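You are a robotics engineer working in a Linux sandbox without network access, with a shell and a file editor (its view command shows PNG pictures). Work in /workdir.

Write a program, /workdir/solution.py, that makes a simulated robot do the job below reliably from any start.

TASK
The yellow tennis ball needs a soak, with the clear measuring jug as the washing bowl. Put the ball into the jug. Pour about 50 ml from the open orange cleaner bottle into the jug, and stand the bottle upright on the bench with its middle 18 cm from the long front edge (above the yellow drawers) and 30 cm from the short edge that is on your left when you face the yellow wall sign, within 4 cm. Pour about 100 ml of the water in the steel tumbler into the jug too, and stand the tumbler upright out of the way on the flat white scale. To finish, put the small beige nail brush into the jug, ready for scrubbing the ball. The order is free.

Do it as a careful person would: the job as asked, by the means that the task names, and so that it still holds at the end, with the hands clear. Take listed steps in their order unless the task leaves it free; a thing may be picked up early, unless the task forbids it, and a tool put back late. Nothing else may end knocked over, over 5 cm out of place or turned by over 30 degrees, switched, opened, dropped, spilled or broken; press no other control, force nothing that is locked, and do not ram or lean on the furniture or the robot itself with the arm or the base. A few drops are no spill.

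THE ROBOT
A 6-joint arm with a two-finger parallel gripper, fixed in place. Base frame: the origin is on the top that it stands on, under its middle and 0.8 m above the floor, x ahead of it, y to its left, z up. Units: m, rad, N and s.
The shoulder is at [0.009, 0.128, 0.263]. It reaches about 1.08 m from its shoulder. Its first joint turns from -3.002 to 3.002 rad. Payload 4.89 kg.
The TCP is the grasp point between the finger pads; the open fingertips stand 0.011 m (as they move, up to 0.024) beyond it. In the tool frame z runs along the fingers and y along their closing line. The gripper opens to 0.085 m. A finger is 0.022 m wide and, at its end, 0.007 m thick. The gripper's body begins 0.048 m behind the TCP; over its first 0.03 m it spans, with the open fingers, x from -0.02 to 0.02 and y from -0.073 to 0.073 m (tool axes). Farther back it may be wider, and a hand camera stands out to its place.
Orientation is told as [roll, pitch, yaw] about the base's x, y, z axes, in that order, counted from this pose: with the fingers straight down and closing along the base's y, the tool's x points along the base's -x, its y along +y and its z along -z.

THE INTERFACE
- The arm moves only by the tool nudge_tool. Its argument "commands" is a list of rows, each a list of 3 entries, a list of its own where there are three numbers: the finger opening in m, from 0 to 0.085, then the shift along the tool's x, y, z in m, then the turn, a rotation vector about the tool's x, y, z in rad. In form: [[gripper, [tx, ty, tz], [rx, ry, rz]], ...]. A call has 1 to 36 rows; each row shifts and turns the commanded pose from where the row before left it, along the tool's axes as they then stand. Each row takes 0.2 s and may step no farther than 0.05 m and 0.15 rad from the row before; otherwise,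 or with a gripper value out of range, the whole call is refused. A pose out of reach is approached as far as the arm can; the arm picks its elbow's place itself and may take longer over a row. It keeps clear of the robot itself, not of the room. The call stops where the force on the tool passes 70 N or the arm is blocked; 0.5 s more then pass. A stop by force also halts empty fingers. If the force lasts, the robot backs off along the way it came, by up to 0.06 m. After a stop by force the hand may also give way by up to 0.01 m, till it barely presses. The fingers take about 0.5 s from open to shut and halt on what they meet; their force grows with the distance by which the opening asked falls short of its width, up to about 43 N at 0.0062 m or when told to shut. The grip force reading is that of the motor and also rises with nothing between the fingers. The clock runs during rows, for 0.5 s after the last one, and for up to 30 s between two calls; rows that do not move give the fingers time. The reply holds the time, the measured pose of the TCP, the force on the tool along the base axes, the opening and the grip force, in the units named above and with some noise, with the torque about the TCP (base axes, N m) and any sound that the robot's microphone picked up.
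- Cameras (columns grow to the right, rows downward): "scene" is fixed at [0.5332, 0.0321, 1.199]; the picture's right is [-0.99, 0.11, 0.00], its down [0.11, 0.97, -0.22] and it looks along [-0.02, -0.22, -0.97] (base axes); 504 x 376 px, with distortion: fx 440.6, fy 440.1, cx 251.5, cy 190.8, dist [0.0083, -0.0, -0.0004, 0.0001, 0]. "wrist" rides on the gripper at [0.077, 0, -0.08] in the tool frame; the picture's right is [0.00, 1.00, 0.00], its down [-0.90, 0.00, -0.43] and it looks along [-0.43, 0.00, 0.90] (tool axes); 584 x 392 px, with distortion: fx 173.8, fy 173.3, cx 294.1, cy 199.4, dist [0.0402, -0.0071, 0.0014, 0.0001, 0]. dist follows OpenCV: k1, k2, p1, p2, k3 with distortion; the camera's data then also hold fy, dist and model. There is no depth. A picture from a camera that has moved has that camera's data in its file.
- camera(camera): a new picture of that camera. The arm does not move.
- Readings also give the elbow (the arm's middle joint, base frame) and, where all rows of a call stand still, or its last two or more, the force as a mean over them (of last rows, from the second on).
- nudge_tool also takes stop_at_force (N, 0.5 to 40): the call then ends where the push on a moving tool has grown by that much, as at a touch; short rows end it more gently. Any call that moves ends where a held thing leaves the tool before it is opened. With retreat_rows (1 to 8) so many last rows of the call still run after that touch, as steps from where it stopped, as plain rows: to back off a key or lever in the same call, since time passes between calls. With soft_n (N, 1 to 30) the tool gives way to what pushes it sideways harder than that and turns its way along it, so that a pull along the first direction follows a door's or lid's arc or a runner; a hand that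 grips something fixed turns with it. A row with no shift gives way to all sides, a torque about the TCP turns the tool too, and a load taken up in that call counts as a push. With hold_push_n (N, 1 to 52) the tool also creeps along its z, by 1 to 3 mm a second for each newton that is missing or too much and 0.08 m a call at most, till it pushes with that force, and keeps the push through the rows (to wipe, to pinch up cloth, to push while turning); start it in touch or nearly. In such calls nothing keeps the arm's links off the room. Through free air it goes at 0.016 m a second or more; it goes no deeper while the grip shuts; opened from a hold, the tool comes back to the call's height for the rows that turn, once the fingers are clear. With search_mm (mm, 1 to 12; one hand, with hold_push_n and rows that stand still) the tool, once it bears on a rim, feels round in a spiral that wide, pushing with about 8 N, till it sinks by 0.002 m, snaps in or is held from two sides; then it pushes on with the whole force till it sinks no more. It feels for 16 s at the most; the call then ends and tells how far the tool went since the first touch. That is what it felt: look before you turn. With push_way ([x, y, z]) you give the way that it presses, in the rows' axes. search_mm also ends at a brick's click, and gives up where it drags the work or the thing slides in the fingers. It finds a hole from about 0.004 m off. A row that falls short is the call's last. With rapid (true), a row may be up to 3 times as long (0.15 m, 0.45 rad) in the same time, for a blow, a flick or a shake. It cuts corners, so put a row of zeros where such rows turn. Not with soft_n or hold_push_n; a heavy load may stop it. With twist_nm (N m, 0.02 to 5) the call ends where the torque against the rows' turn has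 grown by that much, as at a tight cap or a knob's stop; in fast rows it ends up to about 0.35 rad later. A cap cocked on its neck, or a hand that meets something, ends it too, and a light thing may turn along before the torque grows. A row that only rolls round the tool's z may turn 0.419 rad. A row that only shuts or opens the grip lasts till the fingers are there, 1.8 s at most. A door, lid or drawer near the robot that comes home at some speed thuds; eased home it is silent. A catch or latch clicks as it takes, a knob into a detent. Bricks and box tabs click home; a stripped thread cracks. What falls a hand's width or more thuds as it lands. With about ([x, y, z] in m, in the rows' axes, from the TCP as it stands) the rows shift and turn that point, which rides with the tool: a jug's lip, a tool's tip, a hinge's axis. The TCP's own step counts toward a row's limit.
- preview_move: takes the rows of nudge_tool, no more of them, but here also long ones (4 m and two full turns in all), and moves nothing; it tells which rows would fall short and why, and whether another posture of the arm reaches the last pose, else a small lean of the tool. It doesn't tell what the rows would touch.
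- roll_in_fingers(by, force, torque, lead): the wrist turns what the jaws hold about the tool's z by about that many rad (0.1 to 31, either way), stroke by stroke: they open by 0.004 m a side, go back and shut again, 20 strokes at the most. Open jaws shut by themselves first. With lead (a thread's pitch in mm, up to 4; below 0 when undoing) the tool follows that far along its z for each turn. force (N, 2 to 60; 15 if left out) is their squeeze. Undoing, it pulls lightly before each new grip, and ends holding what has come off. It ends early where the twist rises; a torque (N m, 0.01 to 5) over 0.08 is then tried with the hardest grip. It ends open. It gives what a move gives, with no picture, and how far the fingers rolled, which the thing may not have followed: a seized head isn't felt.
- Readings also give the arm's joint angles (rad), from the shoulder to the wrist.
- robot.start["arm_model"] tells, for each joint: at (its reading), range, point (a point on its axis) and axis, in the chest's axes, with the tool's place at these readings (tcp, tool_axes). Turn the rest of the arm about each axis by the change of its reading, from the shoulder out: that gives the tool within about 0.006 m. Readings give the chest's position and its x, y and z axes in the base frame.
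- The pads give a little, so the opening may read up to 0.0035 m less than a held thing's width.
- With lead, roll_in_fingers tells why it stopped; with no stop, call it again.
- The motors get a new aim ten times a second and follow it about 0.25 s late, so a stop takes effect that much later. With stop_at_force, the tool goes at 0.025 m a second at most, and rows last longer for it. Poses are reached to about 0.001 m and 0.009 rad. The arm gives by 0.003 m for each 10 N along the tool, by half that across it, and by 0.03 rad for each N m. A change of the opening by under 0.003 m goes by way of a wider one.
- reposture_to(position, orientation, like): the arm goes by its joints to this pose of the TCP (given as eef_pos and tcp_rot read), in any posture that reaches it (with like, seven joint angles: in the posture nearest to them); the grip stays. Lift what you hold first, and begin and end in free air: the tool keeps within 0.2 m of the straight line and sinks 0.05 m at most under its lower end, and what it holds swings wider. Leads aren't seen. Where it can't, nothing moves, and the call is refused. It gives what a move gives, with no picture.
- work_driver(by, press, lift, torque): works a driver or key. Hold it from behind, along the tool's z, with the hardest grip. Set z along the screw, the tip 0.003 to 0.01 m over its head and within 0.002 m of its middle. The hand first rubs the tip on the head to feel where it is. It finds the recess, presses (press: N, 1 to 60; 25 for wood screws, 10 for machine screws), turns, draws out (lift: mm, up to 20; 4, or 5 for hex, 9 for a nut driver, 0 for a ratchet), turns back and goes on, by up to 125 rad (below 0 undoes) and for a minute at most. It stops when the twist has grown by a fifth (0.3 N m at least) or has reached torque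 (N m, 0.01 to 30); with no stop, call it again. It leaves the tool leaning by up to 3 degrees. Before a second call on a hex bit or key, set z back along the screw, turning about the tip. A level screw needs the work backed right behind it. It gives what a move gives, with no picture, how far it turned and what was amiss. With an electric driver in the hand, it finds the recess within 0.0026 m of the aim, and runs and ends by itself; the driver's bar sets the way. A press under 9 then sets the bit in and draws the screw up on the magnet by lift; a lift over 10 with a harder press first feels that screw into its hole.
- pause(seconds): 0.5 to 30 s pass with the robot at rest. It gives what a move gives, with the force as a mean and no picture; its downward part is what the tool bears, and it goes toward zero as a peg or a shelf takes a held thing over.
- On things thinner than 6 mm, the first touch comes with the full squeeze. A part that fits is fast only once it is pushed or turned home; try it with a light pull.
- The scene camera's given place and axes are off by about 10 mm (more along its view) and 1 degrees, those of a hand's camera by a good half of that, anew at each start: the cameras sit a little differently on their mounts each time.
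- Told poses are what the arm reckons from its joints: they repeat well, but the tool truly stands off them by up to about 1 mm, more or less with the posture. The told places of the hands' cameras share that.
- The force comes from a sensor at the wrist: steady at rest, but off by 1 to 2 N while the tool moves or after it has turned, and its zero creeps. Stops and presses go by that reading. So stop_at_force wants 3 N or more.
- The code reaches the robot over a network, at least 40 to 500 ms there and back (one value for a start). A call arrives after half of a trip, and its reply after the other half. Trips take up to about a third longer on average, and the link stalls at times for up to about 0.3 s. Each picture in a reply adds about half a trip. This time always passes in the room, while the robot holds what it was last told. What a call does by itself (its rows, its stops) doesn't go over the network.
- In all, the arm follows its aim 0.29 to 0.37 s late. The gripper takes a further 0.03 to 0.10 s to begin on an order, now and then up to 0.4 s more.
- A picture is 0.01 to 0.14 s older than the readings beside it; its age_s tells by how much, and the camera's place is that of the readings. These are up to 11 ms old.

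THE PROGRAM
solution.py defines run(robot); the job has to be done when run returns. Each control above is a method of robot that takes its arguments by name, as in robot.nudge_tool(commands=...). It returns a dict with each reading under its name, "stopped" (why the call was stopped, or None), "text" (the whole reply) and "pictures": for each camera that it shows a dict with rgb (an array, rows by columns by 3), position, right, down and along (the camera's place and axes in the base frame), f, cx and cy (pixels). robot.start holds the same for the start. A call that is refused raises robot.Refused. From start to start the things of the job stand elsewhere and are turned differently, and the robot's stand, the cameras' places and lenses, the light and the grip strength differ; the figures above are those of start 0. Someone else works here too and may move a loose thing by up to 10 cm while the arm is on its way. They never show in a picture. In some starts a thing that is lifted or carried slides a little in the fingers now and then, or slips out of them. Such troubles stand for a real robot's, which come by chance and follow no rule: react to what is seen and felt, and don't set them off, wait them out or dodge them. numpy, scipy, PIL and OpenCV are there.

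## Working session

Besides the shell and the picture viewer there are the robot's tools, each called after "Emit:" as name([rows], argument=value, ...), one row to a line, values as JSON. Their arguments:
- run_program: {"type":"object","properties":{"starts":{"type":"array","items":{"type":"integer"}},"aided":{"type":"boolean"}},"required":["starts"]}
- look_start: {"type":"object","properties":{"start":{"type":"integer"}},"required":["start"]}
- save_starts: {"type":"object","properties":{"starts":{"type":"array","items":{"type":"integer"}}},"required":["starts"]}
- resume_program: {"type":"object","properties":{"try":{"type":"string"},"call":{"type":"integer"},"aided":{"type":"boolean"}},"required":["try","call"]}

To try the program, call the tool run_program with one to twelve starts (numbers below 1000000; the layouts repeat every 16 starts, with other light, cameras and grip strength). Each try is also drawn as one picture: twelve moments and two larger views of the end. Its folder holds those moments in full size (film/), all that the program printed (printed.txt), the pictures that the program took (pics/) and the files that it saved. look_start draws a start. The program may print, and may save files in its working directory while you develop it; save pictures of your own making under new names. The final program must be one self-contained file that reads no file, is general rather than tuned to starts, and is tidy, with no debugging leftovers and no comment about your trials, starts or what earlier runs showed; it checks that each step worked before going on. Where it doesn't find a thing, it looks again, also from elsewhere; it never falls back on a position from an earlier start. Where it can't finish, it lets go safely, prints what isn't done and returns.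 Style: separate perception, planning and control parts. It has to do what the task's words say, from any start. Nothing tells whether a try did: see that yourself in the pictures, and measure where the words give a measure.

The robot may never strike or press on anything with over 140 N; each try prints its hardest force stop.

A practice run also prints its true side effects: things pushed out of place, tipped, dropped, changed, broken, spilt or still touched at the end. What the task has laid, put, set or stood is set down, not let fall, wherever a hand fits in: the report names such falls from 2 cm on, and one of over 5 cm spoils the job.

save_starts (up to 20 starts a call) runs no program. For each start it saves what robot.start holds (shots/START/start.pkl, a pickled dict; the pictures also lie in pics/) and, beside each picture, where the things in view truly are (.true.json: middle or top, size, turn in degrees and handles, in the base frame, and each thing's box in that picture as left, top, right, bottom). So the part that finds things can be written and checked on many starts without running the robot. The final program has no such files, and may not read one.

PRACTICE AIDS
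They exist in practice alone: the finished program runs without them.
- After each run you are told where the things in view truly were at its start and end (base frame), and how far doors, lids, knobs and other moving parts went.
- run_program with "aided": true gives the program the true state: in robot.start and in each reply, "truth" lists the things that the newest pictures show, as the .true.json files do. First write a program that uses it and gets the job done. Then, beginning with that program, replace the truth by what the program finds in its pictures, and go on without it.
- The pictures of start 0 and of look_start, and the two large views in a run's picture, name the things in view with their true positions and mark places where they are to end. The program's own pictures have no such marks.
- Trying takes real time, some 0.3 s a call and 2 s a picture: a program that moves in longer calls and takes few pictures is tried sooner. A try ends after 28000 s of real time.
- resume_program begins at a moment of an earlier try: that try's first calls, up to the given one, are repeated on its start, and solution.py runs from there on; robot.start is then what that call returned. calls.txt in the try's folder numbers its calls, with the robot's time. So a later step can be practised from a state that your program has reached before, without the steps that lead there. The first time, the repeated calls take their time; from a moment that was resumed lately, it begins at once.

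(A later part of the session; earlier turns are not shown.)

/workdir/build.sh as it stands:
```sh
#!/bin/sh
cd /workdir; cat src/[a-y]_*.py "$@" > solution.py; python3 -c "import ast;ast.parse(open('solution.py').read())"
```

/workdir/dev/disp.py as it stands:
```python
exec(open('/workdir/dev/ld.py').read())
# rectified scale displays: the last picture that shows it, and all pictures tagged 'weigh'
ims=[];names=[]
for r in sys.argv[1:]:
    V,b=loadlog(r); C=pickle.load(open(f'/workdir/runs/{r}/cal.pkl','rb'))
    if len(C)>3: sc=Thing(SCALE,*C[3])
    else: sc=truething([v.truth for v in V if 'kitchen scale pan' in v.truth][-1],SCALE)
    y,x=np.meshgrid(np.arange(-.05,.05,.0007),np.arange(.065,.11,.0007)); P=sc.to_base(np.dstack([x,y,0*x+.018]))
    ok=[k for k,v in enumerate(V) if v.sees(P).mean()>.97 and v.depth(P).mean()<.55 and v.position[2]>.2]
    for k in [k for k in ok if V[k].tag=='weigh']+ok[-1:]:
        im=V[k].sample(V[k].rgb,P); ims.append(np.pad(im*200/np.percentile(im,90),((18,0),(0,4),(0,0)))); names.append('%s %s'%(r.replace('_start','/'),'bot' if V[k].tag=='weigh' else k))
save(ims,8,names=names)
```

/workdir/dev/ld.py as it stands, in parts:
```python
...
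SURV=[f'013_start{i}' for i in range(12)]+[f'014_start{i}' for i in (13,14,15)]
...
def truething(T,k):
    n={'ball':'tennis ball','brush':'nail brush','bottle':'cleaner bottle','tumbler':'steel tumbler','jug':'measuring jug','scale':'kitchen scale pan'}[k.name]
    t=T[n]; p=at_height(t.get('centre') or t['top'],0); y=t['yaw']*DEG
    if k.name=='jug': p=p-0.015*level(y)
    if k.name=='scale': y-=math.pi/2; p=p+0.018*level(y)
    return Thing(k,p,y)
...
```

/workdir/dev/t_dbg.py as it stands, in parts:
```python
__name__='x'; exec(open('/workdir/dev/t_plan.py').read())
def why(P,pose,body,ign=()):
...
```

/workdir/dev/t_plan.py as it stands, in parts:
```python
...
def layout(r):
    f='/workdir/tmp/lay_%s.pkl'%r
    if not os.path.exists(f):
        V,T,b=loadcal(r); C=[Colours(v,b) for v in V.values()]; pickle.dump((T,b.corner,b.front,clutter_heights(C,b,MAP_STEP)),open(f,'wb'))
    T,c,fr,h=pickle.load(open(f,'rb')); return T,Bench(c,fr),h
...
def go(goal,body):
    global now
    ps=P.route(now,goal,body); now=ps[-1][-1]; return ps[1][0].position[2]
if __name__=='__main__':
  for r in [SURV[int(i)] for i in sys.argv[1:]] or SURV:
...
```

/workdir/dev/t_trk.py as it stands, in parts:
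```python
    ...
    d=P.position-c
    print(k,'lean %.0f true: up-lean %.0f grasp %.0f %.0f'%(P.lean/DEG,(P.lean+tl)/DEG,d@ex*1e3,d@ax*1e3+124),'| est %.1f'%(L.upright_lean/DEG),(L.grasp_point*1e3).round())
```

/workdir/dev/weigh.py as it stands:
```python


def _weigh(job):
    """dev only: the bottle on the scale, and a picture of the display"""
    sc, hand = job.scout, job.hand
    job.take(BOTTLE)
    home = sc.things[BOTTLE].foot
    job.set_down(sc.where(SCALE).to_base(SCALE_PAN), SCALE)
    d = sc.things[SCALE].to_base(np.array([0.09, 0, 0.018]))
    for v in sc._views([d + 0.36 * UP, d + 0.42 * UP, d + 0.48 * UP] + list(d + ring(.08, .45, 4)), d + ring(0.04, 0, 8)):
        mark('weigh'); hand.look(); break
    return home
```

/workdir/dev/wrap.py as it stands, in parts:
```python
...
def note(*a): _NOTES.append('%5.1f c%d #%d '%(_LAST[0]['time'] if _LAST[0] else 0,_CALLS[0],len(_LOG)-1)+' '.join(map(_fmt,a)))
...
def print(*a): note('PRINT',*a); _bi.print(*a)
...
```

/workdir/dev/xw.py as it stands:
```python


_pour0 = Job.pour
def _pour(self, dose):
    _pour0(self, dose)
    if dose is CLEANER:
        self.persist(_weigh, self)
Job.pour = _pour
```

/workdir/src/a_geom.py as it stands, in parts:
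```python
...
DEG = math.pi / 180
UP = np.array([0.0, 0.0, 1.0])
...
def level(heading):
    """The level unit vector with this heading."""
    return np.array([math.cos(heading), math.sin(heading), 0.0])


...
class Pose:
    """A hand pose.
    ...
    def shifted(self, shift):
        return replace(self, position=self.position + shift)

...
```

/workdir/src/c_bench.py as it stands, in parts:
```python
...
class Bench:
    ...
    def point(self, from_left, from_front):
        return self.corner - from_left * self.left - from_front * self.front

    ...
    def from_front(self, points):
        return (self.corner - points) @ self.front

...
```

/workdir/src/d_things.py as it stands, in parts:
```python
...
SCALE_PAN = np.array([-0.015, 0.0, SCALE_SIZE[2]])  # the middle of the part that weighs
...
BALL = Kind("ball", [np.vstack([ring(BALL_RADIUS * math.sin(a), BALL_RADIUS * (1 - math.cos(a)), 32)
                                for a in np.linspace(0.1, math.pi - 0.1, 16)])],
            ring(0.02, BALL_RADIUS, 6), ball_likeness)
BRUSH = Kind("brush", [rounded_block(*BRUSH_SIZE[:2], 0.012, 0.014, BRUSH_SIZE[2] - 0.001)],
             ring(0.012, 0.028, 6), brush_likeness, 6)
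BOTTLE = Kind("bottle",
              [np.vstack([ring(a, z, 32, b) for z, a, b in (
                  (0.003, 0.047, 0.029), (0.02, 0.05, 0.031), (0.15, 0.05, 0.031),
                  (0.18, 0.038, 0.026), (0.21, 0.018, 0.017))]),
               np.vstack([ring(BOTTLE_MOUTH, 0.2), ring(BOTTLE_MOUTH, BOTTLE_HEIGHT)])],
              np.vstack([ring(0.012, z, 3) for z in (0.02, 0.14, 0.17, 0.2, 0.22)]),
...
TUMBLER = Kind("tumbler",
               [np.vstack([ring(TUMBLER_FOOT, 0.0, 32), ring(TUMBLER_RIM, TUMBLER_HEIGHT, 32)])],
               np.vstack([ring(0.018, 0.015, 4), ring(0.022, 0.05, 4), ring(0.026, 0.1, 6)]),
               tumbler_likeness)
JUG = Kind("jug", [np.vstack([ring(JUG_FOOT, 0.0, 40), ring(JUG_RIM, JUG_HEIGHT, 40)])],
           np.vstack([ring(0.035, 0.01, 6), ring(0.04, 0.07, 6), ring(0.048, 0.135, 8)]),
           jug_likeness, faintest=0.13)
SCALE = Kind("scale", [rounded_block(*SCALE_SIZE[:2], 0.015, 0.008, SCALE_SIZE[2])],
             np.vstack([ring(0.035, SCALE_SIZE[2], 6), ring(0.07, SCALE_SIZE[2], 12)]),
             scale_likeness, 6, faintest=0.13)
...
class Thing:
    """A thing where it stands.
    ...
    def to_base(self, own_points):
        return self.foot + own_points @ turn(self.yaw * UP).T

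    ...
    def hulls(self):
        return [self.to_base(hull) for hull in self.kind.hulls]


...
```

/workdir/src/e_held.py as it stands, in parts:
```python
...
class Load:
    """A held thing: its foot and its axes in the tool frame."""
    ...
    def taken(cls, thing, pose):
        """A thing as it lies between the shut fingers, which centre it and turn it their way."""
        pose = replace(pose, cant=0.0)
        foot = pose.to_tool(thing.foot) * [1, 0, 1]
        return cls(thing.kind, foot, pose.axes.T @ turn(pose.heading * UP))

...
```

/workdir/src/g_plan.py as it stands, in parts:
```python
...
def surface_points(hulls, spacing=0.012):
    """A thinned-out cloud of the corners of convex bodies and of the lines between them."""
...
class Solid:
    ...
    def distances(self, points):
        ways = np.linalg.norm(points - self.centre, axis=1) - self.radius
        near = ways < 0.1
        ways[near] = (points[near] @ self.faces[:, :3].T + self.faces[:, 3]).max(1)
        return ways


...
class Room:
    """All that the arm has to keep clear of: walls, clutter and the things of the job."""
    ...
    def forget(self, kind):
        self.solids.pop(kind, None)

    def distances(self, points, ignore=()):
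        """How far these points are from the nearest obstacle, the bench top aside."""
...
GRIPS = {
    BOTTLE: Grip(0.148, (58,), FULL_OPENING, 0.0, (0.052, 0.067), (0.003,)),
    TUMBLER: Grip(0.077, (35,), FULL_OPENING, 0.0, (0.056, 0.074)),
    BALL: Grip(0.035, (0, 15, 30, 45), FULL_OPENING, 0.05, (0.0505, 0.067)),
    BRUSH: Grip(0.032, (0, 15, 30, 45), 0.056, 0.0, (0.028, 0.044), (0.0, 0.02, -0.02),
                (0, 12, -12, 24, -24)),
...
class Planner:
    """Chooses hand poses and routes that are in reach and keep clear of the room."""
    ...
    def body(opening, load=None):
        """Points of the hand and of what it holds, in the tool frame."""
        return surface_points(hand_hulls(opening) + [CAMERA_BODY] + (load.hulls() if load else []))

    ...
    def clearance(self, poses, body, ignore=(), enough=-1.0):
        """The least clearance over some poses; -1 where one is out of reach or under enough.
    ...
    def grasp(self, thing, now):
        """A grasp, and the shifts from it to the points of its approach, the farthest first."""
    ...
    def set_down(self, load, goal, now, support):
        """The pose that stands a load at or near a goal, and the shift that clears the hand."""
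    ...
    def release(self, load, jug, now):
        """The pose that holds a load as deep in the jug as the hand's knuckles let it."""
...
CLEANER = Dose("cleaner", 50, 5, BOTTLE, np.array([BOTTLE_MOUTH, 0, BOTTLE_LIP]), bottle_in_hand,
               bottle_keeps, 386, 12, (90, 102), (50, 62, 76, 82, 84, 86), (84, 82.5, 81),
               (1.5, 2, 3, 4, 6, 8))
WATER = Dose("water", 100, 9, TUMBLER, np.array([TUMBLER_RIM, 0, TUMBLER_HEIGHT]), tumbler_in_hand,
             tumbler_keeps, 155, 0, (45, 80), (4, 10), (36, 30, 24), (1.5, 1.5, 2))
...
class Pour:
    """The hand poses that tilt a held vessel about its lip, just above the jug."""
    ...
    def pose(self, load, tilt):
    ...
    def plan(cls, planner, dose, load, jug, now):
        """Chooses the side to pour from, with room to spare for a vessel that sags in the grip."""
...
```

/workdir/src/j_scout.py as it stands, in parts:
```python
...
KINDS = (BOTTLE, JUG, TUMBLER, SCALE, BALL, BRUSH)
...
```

```bash
cd /workdir && cat > dev/t_mc.py <<'E'
exec(open('/workdir/dev/t_plan.py').read().split("if __name__")[0])
def case(seed):
    global P,now
    rng=np.random.default_rng(seed); r=SURV[seed%len(SURV)]
    T,b,h=layout(r); th={k:truething(T,k) for k in KINDS}; room=Room(b,h,th.values())
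    mk=[BOTTLE,BOTTLE,TUMBLER,JUG,JUG,BALL,BRUSH,BRUSH][rng.integers(8)]
    for _ in range(200):
        t=replace(th[mk],foot=th[mk].foot+rng.uniform(.04,.1)*level(rng.uniform(0,7)),yaw=th[mk].yaw+rng.uniform(-.5,.5))
        pts=surface_points(t.hulls()); 
        if room.distances(pts,[mk]).min()>.02 and b.from_front(pts).min()>.01: break
    th[mk]=t; room.note(t)
    P=Planner(kin,room); now=Pose(np.array([.3,0,.45]),math.pi,0.4); s='%d %s moved %s to %s'%(seed,r[-2:],mk.name,t.foot[:2].round(2)); low=[]
    try:
      for k,dose in ((BOTTLE,CLEANER),(TUMBLER,WATER),(BALL,0),(BRUSH,0)):
        t=th[k]; g,ap=P.grasp(t,now); body=P.body(GRIPS[k].opening); c=P.clearance([g]+[g.shifted(x) for x in ap],body,[k]); go(g.shifted(ap[0]),body)
        if c<.006: low.append('grasp %s %.0f'%(k.name,c*1e3))
        if k is BOTTLE and abs(g.lean/DEG-58)>1: low.append('lean %.0f'%(g.lean/DEG))
        L=Load.taken(t,g); room.forget(k); now=g.shifted(.17*UP); body=P.body(.06,L)
        if dose:
            p=Pour.plan(P,dose,L,th[JUG],now); z=go(p.pose(L,0),body); pl=b.point(.3,.18) if k is BOTTLE else th[SCALE].to_base(SCALE_PAN)
            c=P.clearance([p.pose(L,x) for x in np.linspace(0,dose.tilts[1],7)*DEG],body,[JUG])
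            if c<.006: low.append('pour %s %.0f'%(k.name,c*1e3))
            d,cl=P.set_down(L,pl,now,None if k is BOTTLE else SCALE); z2=go(d.shifted(.17*UP),body); now=d.shifted(cl); room.note(Thing(k,pl,d.heading))
            c=P.clearance([d],P.body(.085,L),[SCALE])
            if c<.006: low.append('set %s %.0f'%(k.name,c*1e3))
        else:
            d=P.release(L,th[JUG],now); z=go(d.shifted(.12*UP),body)
    except Failure as e: low.append('FAIL %s (%s)'%(e,k.name))
    print(s,*low,sep=' | ',flush=True) if low else print('ok',flush=True)
if __name__=='__main__':
    for seed in (range(int(sys.argv[1]),int(sys.argv[2])) if len(sys.argv)==3 else map(int,sys.argv[2:])): case(seed)
E
(OMP_NUM_THREADS=1 nice python3 dev/t_mc.py 0 240 > tmp/mc.txt 2>&1 &) ; ./build.sh dev/weigh.py dev/xw.py dev/wrap.py; cat > dev/rep.sh <<'E'
#!/bin/sh
cd /workdir; python3 dev/disp.py "$@"; for s in "$@"; do echo == $s; grep -E "ACCOUNT|PRINT|STOPPED|heard|out of reach|LOST|Traceback" runs/$s/notes.txt | grep -v -E "PRINT (Poured|The job)" | cut -c1-140; done
E
chmod +x dev/rep.sh
```

```text
(no output)
```

Emit:
run_program(starts=[20,15,9,17,18,21,24,26], aided=true)

```text
start 20: the program ran to its end; ended at 583 s after 301 calls; force stops 0; side effects: none; picture: runs/028_start20/film.png
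truly, at the start (base frame, m): tennis ball middle [0.591, 0.075, 0.033], turned 47.0 degrees; measuring jug middle [0.77, -0.035, 0.073], turned 90.0 degrees; cleaner bottle middle [0.593, -0.068, 0.124], turned 17.0 degrees; cleaning bench top top [0.58, -0.24, 0.0], turned 90.0 degrees; steel tumbler middle [0.476, -0.078, 0.053], turned 102.0 degrees; kitchen scale pan top [0.4, -0.518, 0.018], turned -180.0 degrees; nail brush middle [0.269, 0.066, 0.017], turned -52.0 degrees
truly, at the end (base frame, m): tennis ball middle [0.757, -0.058, 0.037], turned 48.0 degrees; measuring jug middle [0.77, -0.035, 0.073], turned 90.0 degrees; cleaner bottle middle [0.975, -0.041, 0.124], turned -123.0 degrees; cleaning bench top top [0.58, -0.24, 0.0], turned 90.0 degrees; steel tumbler middle [0.402, -0.513, 0.071], turned 114.0 degrees; kitchen scale pan top [0.4, -0.518, 0.018], turned -180.0 degrees; nail brush middle [0.776, -0.045, 0.087], turned -50.0 degrees; spray bottle trigger middle [0.72, -0.483, 0.225], turned to -0.0 degrees (shut 0.0, open 20.0); kitchen scale tare button middle [0.345, -0.414, 0.019], slid to -0.0 (shut 0.0, open 0.002); short five kilo dumbbell middle [0.52, -0.26, 0.073], turned -180.0 degrees; kitchen scale middle [0.4, -0.5, 0.009], turned -180.0 degrees; short two and a half kilo dumbbell middle [0.28, -0.26, 0.059], turned -180.0 degrees; surface spray bottle middle [0.72, -0.52, 0.135], turned -90.0 degrees
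truly, parts that move: kitchen scale tare button slides from 0 (shut) to 2 (open) mm: -0 at the start, -0 to -0 on the way, -0 at the end; bench wipes pack lid turns from 0 (shut) to 150 (open) degrees: -0 at the start, -0 to -0 on the way, -0 at the end; dial turns from 0 (shut) to 355 (open) degrees: 0 at the start, 0 to 0 on the way, 0 at the end; spray bottle trigger turns from 0 (shut) to 20 (open) degrees: -0 at the start, -0 to -0 on the way, -0 at the end; middle bench drawer slides from 0 (shut) to 360 (open) mm: 0 at the start, 0 to 0 on the way, 0 at the end; left bench drawer slides from 0 (shut) to 360 (open) mm: 0 at the start, 0 to 0 on the way, 0 at the end; right bench drawer slides from 0 (shut) to 360 (open) mm: 0 at the start, 0 to 0 on the way, 0 at the end
Poured about 56 ml of cleaner.
Poured about 97 ml of water.
The job is done.

start 15: the program ran to its end; ended at 571 s after 288 calls; force stops 0; side effects: none; picture: runs/028_start15/film.png
truly, at the start (base frame, m): tennis ball middle [0.523, 0.054, 0.033], turned -21.0 degrees; measuring jug middle [0.72, -0.035, 0.073], turned 90.0 degrees; cleaner bottle middle [0.559, -0.079, 0.124], turned -125.0 degrees; cleaning bench top top [0.53, -0.24, 0.0], turned 90.0 degrees; steel tumbler middle [0.437, -0.066, 0.053], turned 178.0 degrees; kitchen scale pan top [0.35, -0.518, 0.018], turned -180.0 degrees; nail brush middle [0.243, -0.023, 0.017], turned -114.0 degrees; short five kilo dumbbell middle [0.47, -0.26, 0.073], turned -180.0 degrees
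truly, at the end (base frame, m): tennis ball middle [0.72, -0.05, 0.037], turned 159.0 degrees; measuring jug middle [0.72, -0.035, 0.073], turned 90.0 degrees; cleaner bottle middle [0.921, -0.046, 0.124], turned 65.0 degrees; cleaning bench top top [0.53, -0.24, 0.0], turned 90.0 degrees; steel tumbler middle [0.35, -0.514, 0.071], turned 178.0 degrees; kitchen scale pan top [0.35, -0.518, 0.018], turned -180.0 degrees; nail brush middle [0.232, -0.028, 0.017], turned -95.0 degrees; kitchen scale tare button middle [0.295, -0.414, 0.019], slid to -0.0 (shut 0.0, open 0.002); kitchen scale middle [0.35, -0.5, 0.009], turned -180.0 degrees; short two and a half kilo dumbbell middle [0.23, -0.26, 0.059], turned -180.0 degrees; short five kilo dumbbell middle [0.47, -0.26, 0.073], turned -180.0 degrees; dial middle [0.03, -0.53, 0.048], turned to 0.0 degrees (shut 0.0, open 355.0)
truly, parts that move: kitchen scale tare button slides from 0 (shut) to 2 (open) mm: -0 at the start, -0 to -0 on the way, -0 at the end; spray bottle trigger turns from 0 (shut) to 20 (open) degrees: -0 at the start, -0 to -0 on the way, -0 at the end; left bench drawer slides from 0 (shut) to 360 (open) mm: 0 at the start, 0 to 0 on the way, 0 at the end; dial turns from 0 (shut) to 355 (open) degrees: 0 at the start, 0 to 0 on the way, 0 at the end; bench wipes pack lid turns from 0 (shut) to 150 (open) degrees: -0 at the start, -0 to -0 on the way, -0 at the end
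Poured about 51 ml of cleaner.
Poured about 93 ml of water.
Trying again, since the jug does not show where it was.
Trying again, since the brush slipped out of the fingers.
Not done: put the brush in, since there is no room to take the brush.

start 9: the program ran to its end; ended at 736 s after 363 calls; force stops 0; side effects: none; picture: runs/028_start9/film.png
truly, at the start (base frame, m): tennis ball middle [0.528, 0.101, 0.033], turned 157.0 degrees; measuring jug middle [0.77, -0.035, 0.073], turned 90.0 degrees; cleaner bottle middle [0.6, -0.08, 0.124], turned 90.0 degrees; cleaning bench top top [0.58, -0.24, 0.0], turned 90.0 degrees; steel tumbler middle [0.279, 0.051, 0.053], turned 126.0 degrees; kitchen scale pan top [0.4, -0.518, 0.018], turned -180.0 degrees; nail brush middle [0.506, -0.028, 0.017], turned -143.0 degrees; short two and a half kilo dumbbell middle [0.28, -0.26, 0.059], turned -180.0 degrees; short five kilo dumbbell middle [0.52, -0.26, 0.073], turned -180.0 degrees; kitchen scale tare button middle [0.345, -0.414, 0.019], slid to -0.0 (shut 0.0, open 0.002); spray bottle trigger middle [0.72, -0.483, 0.225], turned to -0.0 degrees (shut 0.0, open 20.0)
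truly, at the end (base frame, m): tennis ball middle [0.777, -0.058, 0.037], turned 159.0 degrees; measuring jug middle [0.779, -0.037, 0.073], turned 92.0 degrees; cleaner bottle middle [0.977, -0.043, 0.124], turned -124.0 degrees; cleaning bench top top [0.58, -0.24, 0.0], turned 90.0 degrees; steel tumbler middle [0.402, -0.515, 0.071], turned -174.0 degrees; kitchen scale pan top [0.4, -0.518, 0.018], turned -180.0 degrees; nail brush middle [0.788, -0.062, 0.085], turned -137.0 degrees; kitchen scale tare button middle [0.345, -0.414, 0.019], slid to -0.0 (shut 0.0, open 0.002); kitchen scale middle [0.4, -0.5, 0.009], turned -180.0 degrees; short two and a half kilo dumbbell middle [0.28, -0.26, 0.059], turned -180.0 degrees; dial middle [0.08, -0.53, 0.048], turned to 0.0 degrees (shut 0.0, open 355.0); short five kilo dumbbell middle [0.52, -0.26, 0.073], turned -180.0 degrees; kitchen timer middle [0.08, -0.53, 0.017], turned -180.0 degrees
truly, parts that move: kitchen scale tare button slides from 0 (shut) to 2 (open) mm: -0 at the start, -0 to -0 on the way, -0 at the end; spray bottle trigger turns from 0 (shut) to 20 (open) degrees: -0 at the start, -0 to -0 on the way, -0 at the end; dial turns from 0 (shut) to 355 (open) degrees: 0 at the start, 0 to 0 on the way, 0 at the end; bench wipes pack lid turns from 0 (shut) to 150 (open) degrees: -0 at the start, -0 to -0 on the way, -0 at the end
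Poured about 50 ml of cleaner.
Poured about 92 ml of water.
Trying again, since the brush does not show where it was.
Trying again, since the brush slipped out of the fingers.
Trying again, since the brush slipped out of the fingers.
Trying again, since the jug does not show where it was.
The job is done.

start 17: the program ran to its end; ended at 519 s after 267 calls; force stops 0; side effects: none; picture: runs/028_start17/film.png
truly, at the start (base frame, m): tennis ball middle [0.411, 0.503, 0.033], turned 145.0 degrees; measuring jug middle [0.569, 0.519, 0.073], turned 135.0 degrees; cleaner bottle middle [0.467, 0.375, 0.124], turned 102.0 degrees; cleaning bench top top [0.58, 0.24, 0.0], turned 135.0 degrees; steel tumbler middle [0.226, 0.237, 0.053], turned -175.0 degrees; kitchen scale pan top [0.649, -0.083, 0.018], turned -135.0 degrees; nail brush middle [0.313, 0.445, 0.017], turned 79.0 degrees; short five kilo dumbbell middle [0.552, 0.184, 0.073], turned -135.0 degrees; spray bottle trigger middle [0.851, 0.167, 0.225], turned to -0.0 degrees (shut 0.0, open 20.0)
truly, at the end (base frame, m): tennis ball middle [0.579, 0.508, 0.037], turned 143.0 degrees; measuring jug middle [0.569, 0.519, 0.073], turned 135.0 degrees; cleaner bottle middle [0.721, 0.662, 0.124], turned -70.0 degrees; cleaning bench top top [0.58, 0.24, 0.0], turned 135.0 degrees; steel tumbler middle [0.65, -0.083, 0.071], turned -46.0 degrees; kitchen scale pan top [0.649, -0.083, 0.018], turned -135.0 degrees; nail brush middle [0.579, 0.507, 0.087], turned 80.0 degrees; kitchen scale tare button middle [0.537, -0.049, 0.019], slid to -0.0 (shut 0.0, open 0.002); kitchen scale middle [0.636, -0.071, 0.009], turned -135.0 degrees; short two and a half kilo dumbbell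 middle [0.382, 0.014, 0.059], turned -135.0 degrees; dial middle [0.431, -0.318, 0.048], turned to 0.0 degrees (shut 0.0, open 355.0); short five kilo dumbbell middle [0.552, 0.184, 0.073], turned -135.0 degrees
truly, parts that move: spray bottle trigger turns from 0 (shut) to 20 (open) degrees: -0 at the start, -0 to -0 on the way, -0 at the end; kitchen scale tare button slides from 0 (shut) to 2 (open) mm: -0 at the start, -0 to -0 on the way, -0 at the end; bench wipes pack lid turns from 0 (shut) to 150 (open) degrees: -0 at the start, -0 to -0 on the way, -0 at the end; dial turns from 0 (shut) to 355 (open) degrees: 0 at the start, 0 to 0 on the way, 0 at the end; middle bench drawer slides from 0 (shut) to 360 (open) mm: 0 at the start, 0 to 0 on the way, 0 at the end; left bench drawer slides from 0 (shut) to 360 (open) mm: 0 at the start, 0 to 0 on the way, 0 at the end; right bench drawer slides from 0 (shut) to 360 (open) mm: 0 at the start, 0 to 0 on the way, 0 at the end
Poured about 47 ml of cleaner.
Poured about 95 ml of water.
Trying again, since stopped in row 12: the held thing left the tool; the commanded pose is now the measured one.
The job is done.

start 18: the program ran to its end; ended at 621 s after 281 calls; force stops 0; side effects: none; picture: runs/028_start18/film.png
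truly, at the start (base frame, m): tennis ball middle [0.576, 0.041, 0.033], turned -76.0 degrees; measuring jug middle [0.72, -0.035, 0.073], turned 90.0 degrees; cleaner bottle middle [0.544, -0.066, 0.124], turned 35.0 degrees; cleaning bench top top [0.53, -0.24, 0.0], turned 90.0 degrees; steel tumbler middle [0.371, 0.016, 0.053], turned -174.0 degrees; kitchen scale pan top [0.35, -0.518, 0.018], turned -180.0 degrees; nail brush middle [0.422, -0.098, 0.017], turned 20.0 degrees
truly, at the end (base frame, m): tennis ball middle [0.708, -0.061, 0.037], turned 152.0 degrees; measuring jug middle [0.72, -0.035, 0.073], turned 90.0 degrees; cleaner bottle middle [0.35, -0.516, 0.142], turned 36.0 degrees; cleaning bench top top [0.53, -0.24, 0.0], turned 90.0 degrees; steel tumbler middle [0.374, 0.017, 0.053], turned -175.0 degrees; kitchen scale pan top [0.35, -0.518, 0.018], turned -180.0 degrees; nail brush middle [0.716, -0.033, 0.083], turned 2.0 degrees; short five kilo dumbbell middle [0.47, -0.26, 0.073], turned -180.0 degrees; drawn wet wipe middle [0.693, -0.226, 0.013], its own corners [[0.71, -0.233, 0.0], [0.684, -0.197, 0.001], [0.708, -0.276, 0.002], [0.747, -0.239, 0.0]], 19% lying open; short two and a half kilo dumbbell middle [0.23, -0.26, 0.059], turned -180.0 degrees
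truly, parts that move: kitchen scale tare button slides from 0 (shut) to 2 (open) mm: -0 at the start, -0 to -0 on the way, -0 at the end; spray bottle trigger turns from 0 (shut) to 20 (open) degrees: -0 at the start, -0 to -0 on the way, -0 at the end; dial turns from 0 (shut) to 355 (open) degrees: 0 at the start, 0 to 0 on the way, 0 at the end; middle bench drawer slides from 0 (shut) to 360 (open) mm: 0 at the start, 0 to 0 on the way, 0 at the end
Poured about 48 ml of cleaner.
Poured about 100 ml of water.
Trying again, since the jug does not show where it was.
Not done: stand the bottle, since there is no room to take the bottle.
Not done: stand the tumbler, since there is no room to stand the tumbler.

start 21: the program ran to its end; ended at 519 s after 263 calls; force stops 0; side effects: none; picture: runs/028_start21/film.png
truly, at the start (base frame, m): tennis ball middle [0.812, 0.104, 0.033], turned -92.0 degrees; measuring jug middle [0.77, -0.035, 0.073], turned 90.0 degrees; cleaner bottle middle [0.583, -0.069, 0.124], turned 118.0 degrees; cleaning bench top top [0.58, -0.24, 0.0], turned 90.0 degrees; steel tumbler middle [0.429, 0.036, 0.053], turned 85.0 degrees; kitchen scale pan top [0.4, -0.518, 0.018], turned -180.0 degrees; nail brush middle [0.276, 0.051, 0.017], turned 47.0 degrees; short five kilo dumbbell middle [0.52, -0.26, 0.073], turned -180.0 degrees; drawn wet wipe middle [0.743, -0.226, 0.013], its own corners [[0.76, -0.233, 0.0], [0.734, -0.197, 0.001], [0.758, -0.276, 0.002], [0.797, -0.239, 0.0]], 19% lying open
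truly, at the end (base frame, m): tennis ball middle [0.76, -0.063, 0.038], turned -71.0 degrees; measuring jug middle [0.77, -0.035, 0.073], turned 90.0 degrees; cleaner bottle middle [0.977, -0.043, 0.124], turned -118.0 degrees; cleaning bench top top [0.58, -0.24, 0.0], turned 90.0 degrees; steel tumbler middle [0.401, -0.514, 0.071], turned -115.0 degrees; kitchen scale pan top [0.4, -0.518, 0.018], turned -180.0 degrees; nail brush middle [0.779, -0.039, 0.089], turned 61.0 degrees; kitchen scale tare button middle [0.345, -0.414, 0.019], slid to -0.0 (shut 0.0, open 0.002); kitchen scale middle [0.4, -0.5, 0.009], turned -180.0 degrees; short two and a half kilo dumbbell middle [0.28, -0.26, 0.059], turned -180.0 degrees; short five kilo dumbbell middle [0.52, -0.26, 0.073], turned -180.0 degrees; dial middle [0.08, -0.53, 0.048], turned to 0.0 degrees (shut 0.0, open 355.0)
truly, parts that move: kitchen scale tare button slides from 0 (shut) to 2 (open) mm: -0 at the start, -0 to -0 on the way, -0 at the end; dial turns from 0 (shut) to 355 (open) degrees: 0 at the start, 0 to 0 on the way, 0 at the end; bench wipes pack lid turns from 0 (shut) to 150 (open) degrees: -0 at the start, -0 to -0 on the way, -0 at the end; spray bottle trigger turns from 0 (shut) to 20 (open) degrees: -0 at the start, -0 to -0 on the way, -0 at the end; left bench drawer slides from 0 (shut) to 360 (open) mm: 0 at the start, 0 to 0 on the way, 0 at the end; middle bench drawer slides from 0 (shut) to 360 (open) mm: 0 at the start, 0 to 0 on the way, 0 at the end; right bench drawer slides from 0 (shut) to 360 (open) mm: 0 at the start, 0 to 0 on the way, 0 at the end
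Poured about 49 ml of cleaner.
Poured about 92 ml of water.
The job is done.

start 24: the program ran to its end; ended at 520 s after 263 calls; force stops 0; side effects: none; picture: runs/028_start24/film.png
truly, at the start (base frame, m): tennis ball middle [0.544, 0.101, 0.033], turned -47.0 degrees; measuring jug middle [0.72, -0.035, 0.073], turned 90.0 degrees; cleaner bottle middle [0.546, -0.091, 0.124], turned 106.0 degrees; cleaning bench top top [0.53, -0.24, 0.0], turned 90.0 degrees; steel tumbler middle [0.442, -0.05, 0.053], turned 162.0 degrees; kitchen scale pan top [0.35, -0.518, 0.018], turned -180.0 degrees; nail brush middle [0.256, 0.049, 0.017], turned -88.0 degrees
truly, at the end (base frame, m): tennis ball middle [0.721, -0.065, 0.037], turned 160.0 degrees; measuring jug middle [0.72, -0.035, 0.073], turned 90.0 degrees; cleaner bottle middle [0.351, -0.522, 0.142], turned -135.0 degrees; cleaning bench top top [0.53, -0.24, 0.0], turned 90.0 degrees; steel tumbler middle [0.445, -0.048, 0.053], turned 164.0 degrees; nail brush middle [0.719, -0.039, 0.087], turned -78.0 degrees; short five kilo dumbbell middle [0.47, -0.26, 0.073], turned -180.0 degrees; drawn wet wipe middle [0.693, -0.226, 0.013], its own corners [[0.71, -0.233, 0.0], [0.684, -0.197, 0.001], [0.708, -0.276, 0.002], [0.747, -0.239, 0.0]], 19% lying open; short two and a half kilo dumbbell middle [0.23, -0.26, 0.059], turned -180.0 degrees
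truly, parts that move: kitchen scale tare button slides from 0 (shut) to 2 (open) mm: -0 at the start, -0 to -0 on the way, -0 at the end; spray bottle trigger turns from 0 (shut) to 20 (open) degrees: -0 at the start, -0 to -0 on the way, -0 at the end; dial turns from 0 (shut) to 355 (open) degrees: 0 at the start, 0 to 0 on the way, 0 at the end; right bench drawer slides from 0 (shut) to 360 (open) mm: 0 at the start, 0 to 0 on the way, 0 at the end; middle bench drawer slides from 0 (shut) to 360 (open) mm: 0 at the start, 0 to 0 on the way, 0 at the end; bench wipes pack lid turns from 0 (shut) to 150 (open) degrees: -0 at the start, -0 to -0 on the way, -0 at the end
Poured about 48 ml of cleaner.
Poured about 101 ml of water.
Trying again, since the jug does not show where it was.
Not done: stand the bottle, since there is no room to take the bottle.
Not done: stand the tumbler, since there is no room to stand the tumbler.

start 26: the program ran to its end; ended at 508 s after 263 calls; force stops 0; side effects: none; picture: runs/028_start26/film.png
truly, at the start (base frame, m): tennis ball middle [0.601, 0.072, 0.033], turned -172.0 degrees; measuring jug middle [0.72, -0.035, 0.073], turned 90.0 degrees; cleaner bottle middle [0.55, -0.08, 0.124], turned 90.0 degrees; cleaning bench top top [0.53, -0.24, 0.0], turned 90.0 degrees; steel tumbler middle [0.344, 0.062, 0.053], turned 74.0 degrees; kitchen scale pan top [0.35, -0.518, 0.018], turned -180.0 degrees; nail brush middle [0.457, -0.098, 0.017], turned -86.0 degrees; spray bottle trigger middle [0.67, -0.483, 0.225], turned to -0.0 degrees (shut 0.0, open 20.0); short five kilo dumbbell middle [0.47, -0.26, 0.073], turned -180.0 degrees
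truly, at the end (base frame, m): tennis ball middle [0.723, -0.05, 0.037], turned -171.0 degrees; measuring jug middle [0.72, -0.035, 0.073], turned 90.0 degrees; cleaner bottle middle [0.923, -0.042, 0.124], turned -111.0 degrees; cleaning bench top top [0.53, -0.24, 0.0], turned 90.0 degrees; steel tumbler middle [0.353, -0.513, 0.071], turned -157.0 degrees; kitchen scale pan top [0.35, -0.518, 0.018], turned -180.0 degrees; nail brush middle [0.732, -0.049, 0.086], turned -87.0 degrees; kitchen scale tare button middle [0.295, -0.414, 0.019], slid to -0.0 (shut 0.0, open 0.002); kitchen scale middle [0.35, -0.5, 0.009], turned -180.0 degrees; short two and a half kilo dumbbell middle [0.23, -0.26, 0.059], turned -180.0 degrees; spray bottle trigger middle [0.67, -0.483, 0.225], turned to -0.0 degrees (shut 0.0, open 20.0); dial middle [0.03, -0.53, 0.048], turned to 0.0 degrees (shut 0.0, open 355.0); short five kilo dumbbell middle [0.47, -0.26, 0.073], turned -180.0 degrees
truly, parts that move: spray bottle trigger turns from 0 (shut) to 20 (open) degrees: -0 at the start, -0 to -0 on the way, -0 at the end; kitchen scale tare button slides from 0 (shut) to 2 (open) mm: -0 at the start, -0 to -0 on the way, -0 at the end; middle bench drawer slides from 0 (shut) to 360 (open) mm: 0 at the start, 0 to 0 on the way, 0 at the end; left bench drawer slides from 0 (shut) to 360 (open) mm: 0 at the start, 0 to 0 on the way, 0 at the end; dial turns from 0 (shut) to 355 (open) degrees: 0 at the start, 0 to 0 on the way, 0 at the end; right bench drawer slides from 0 (shut) to 360 (open) mm: 0 at the start, 0 to 0 on the way, 0 at the end
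Poured about 46 ml of cleaner.
Poured about 93 ml of water.
The job is done.
```

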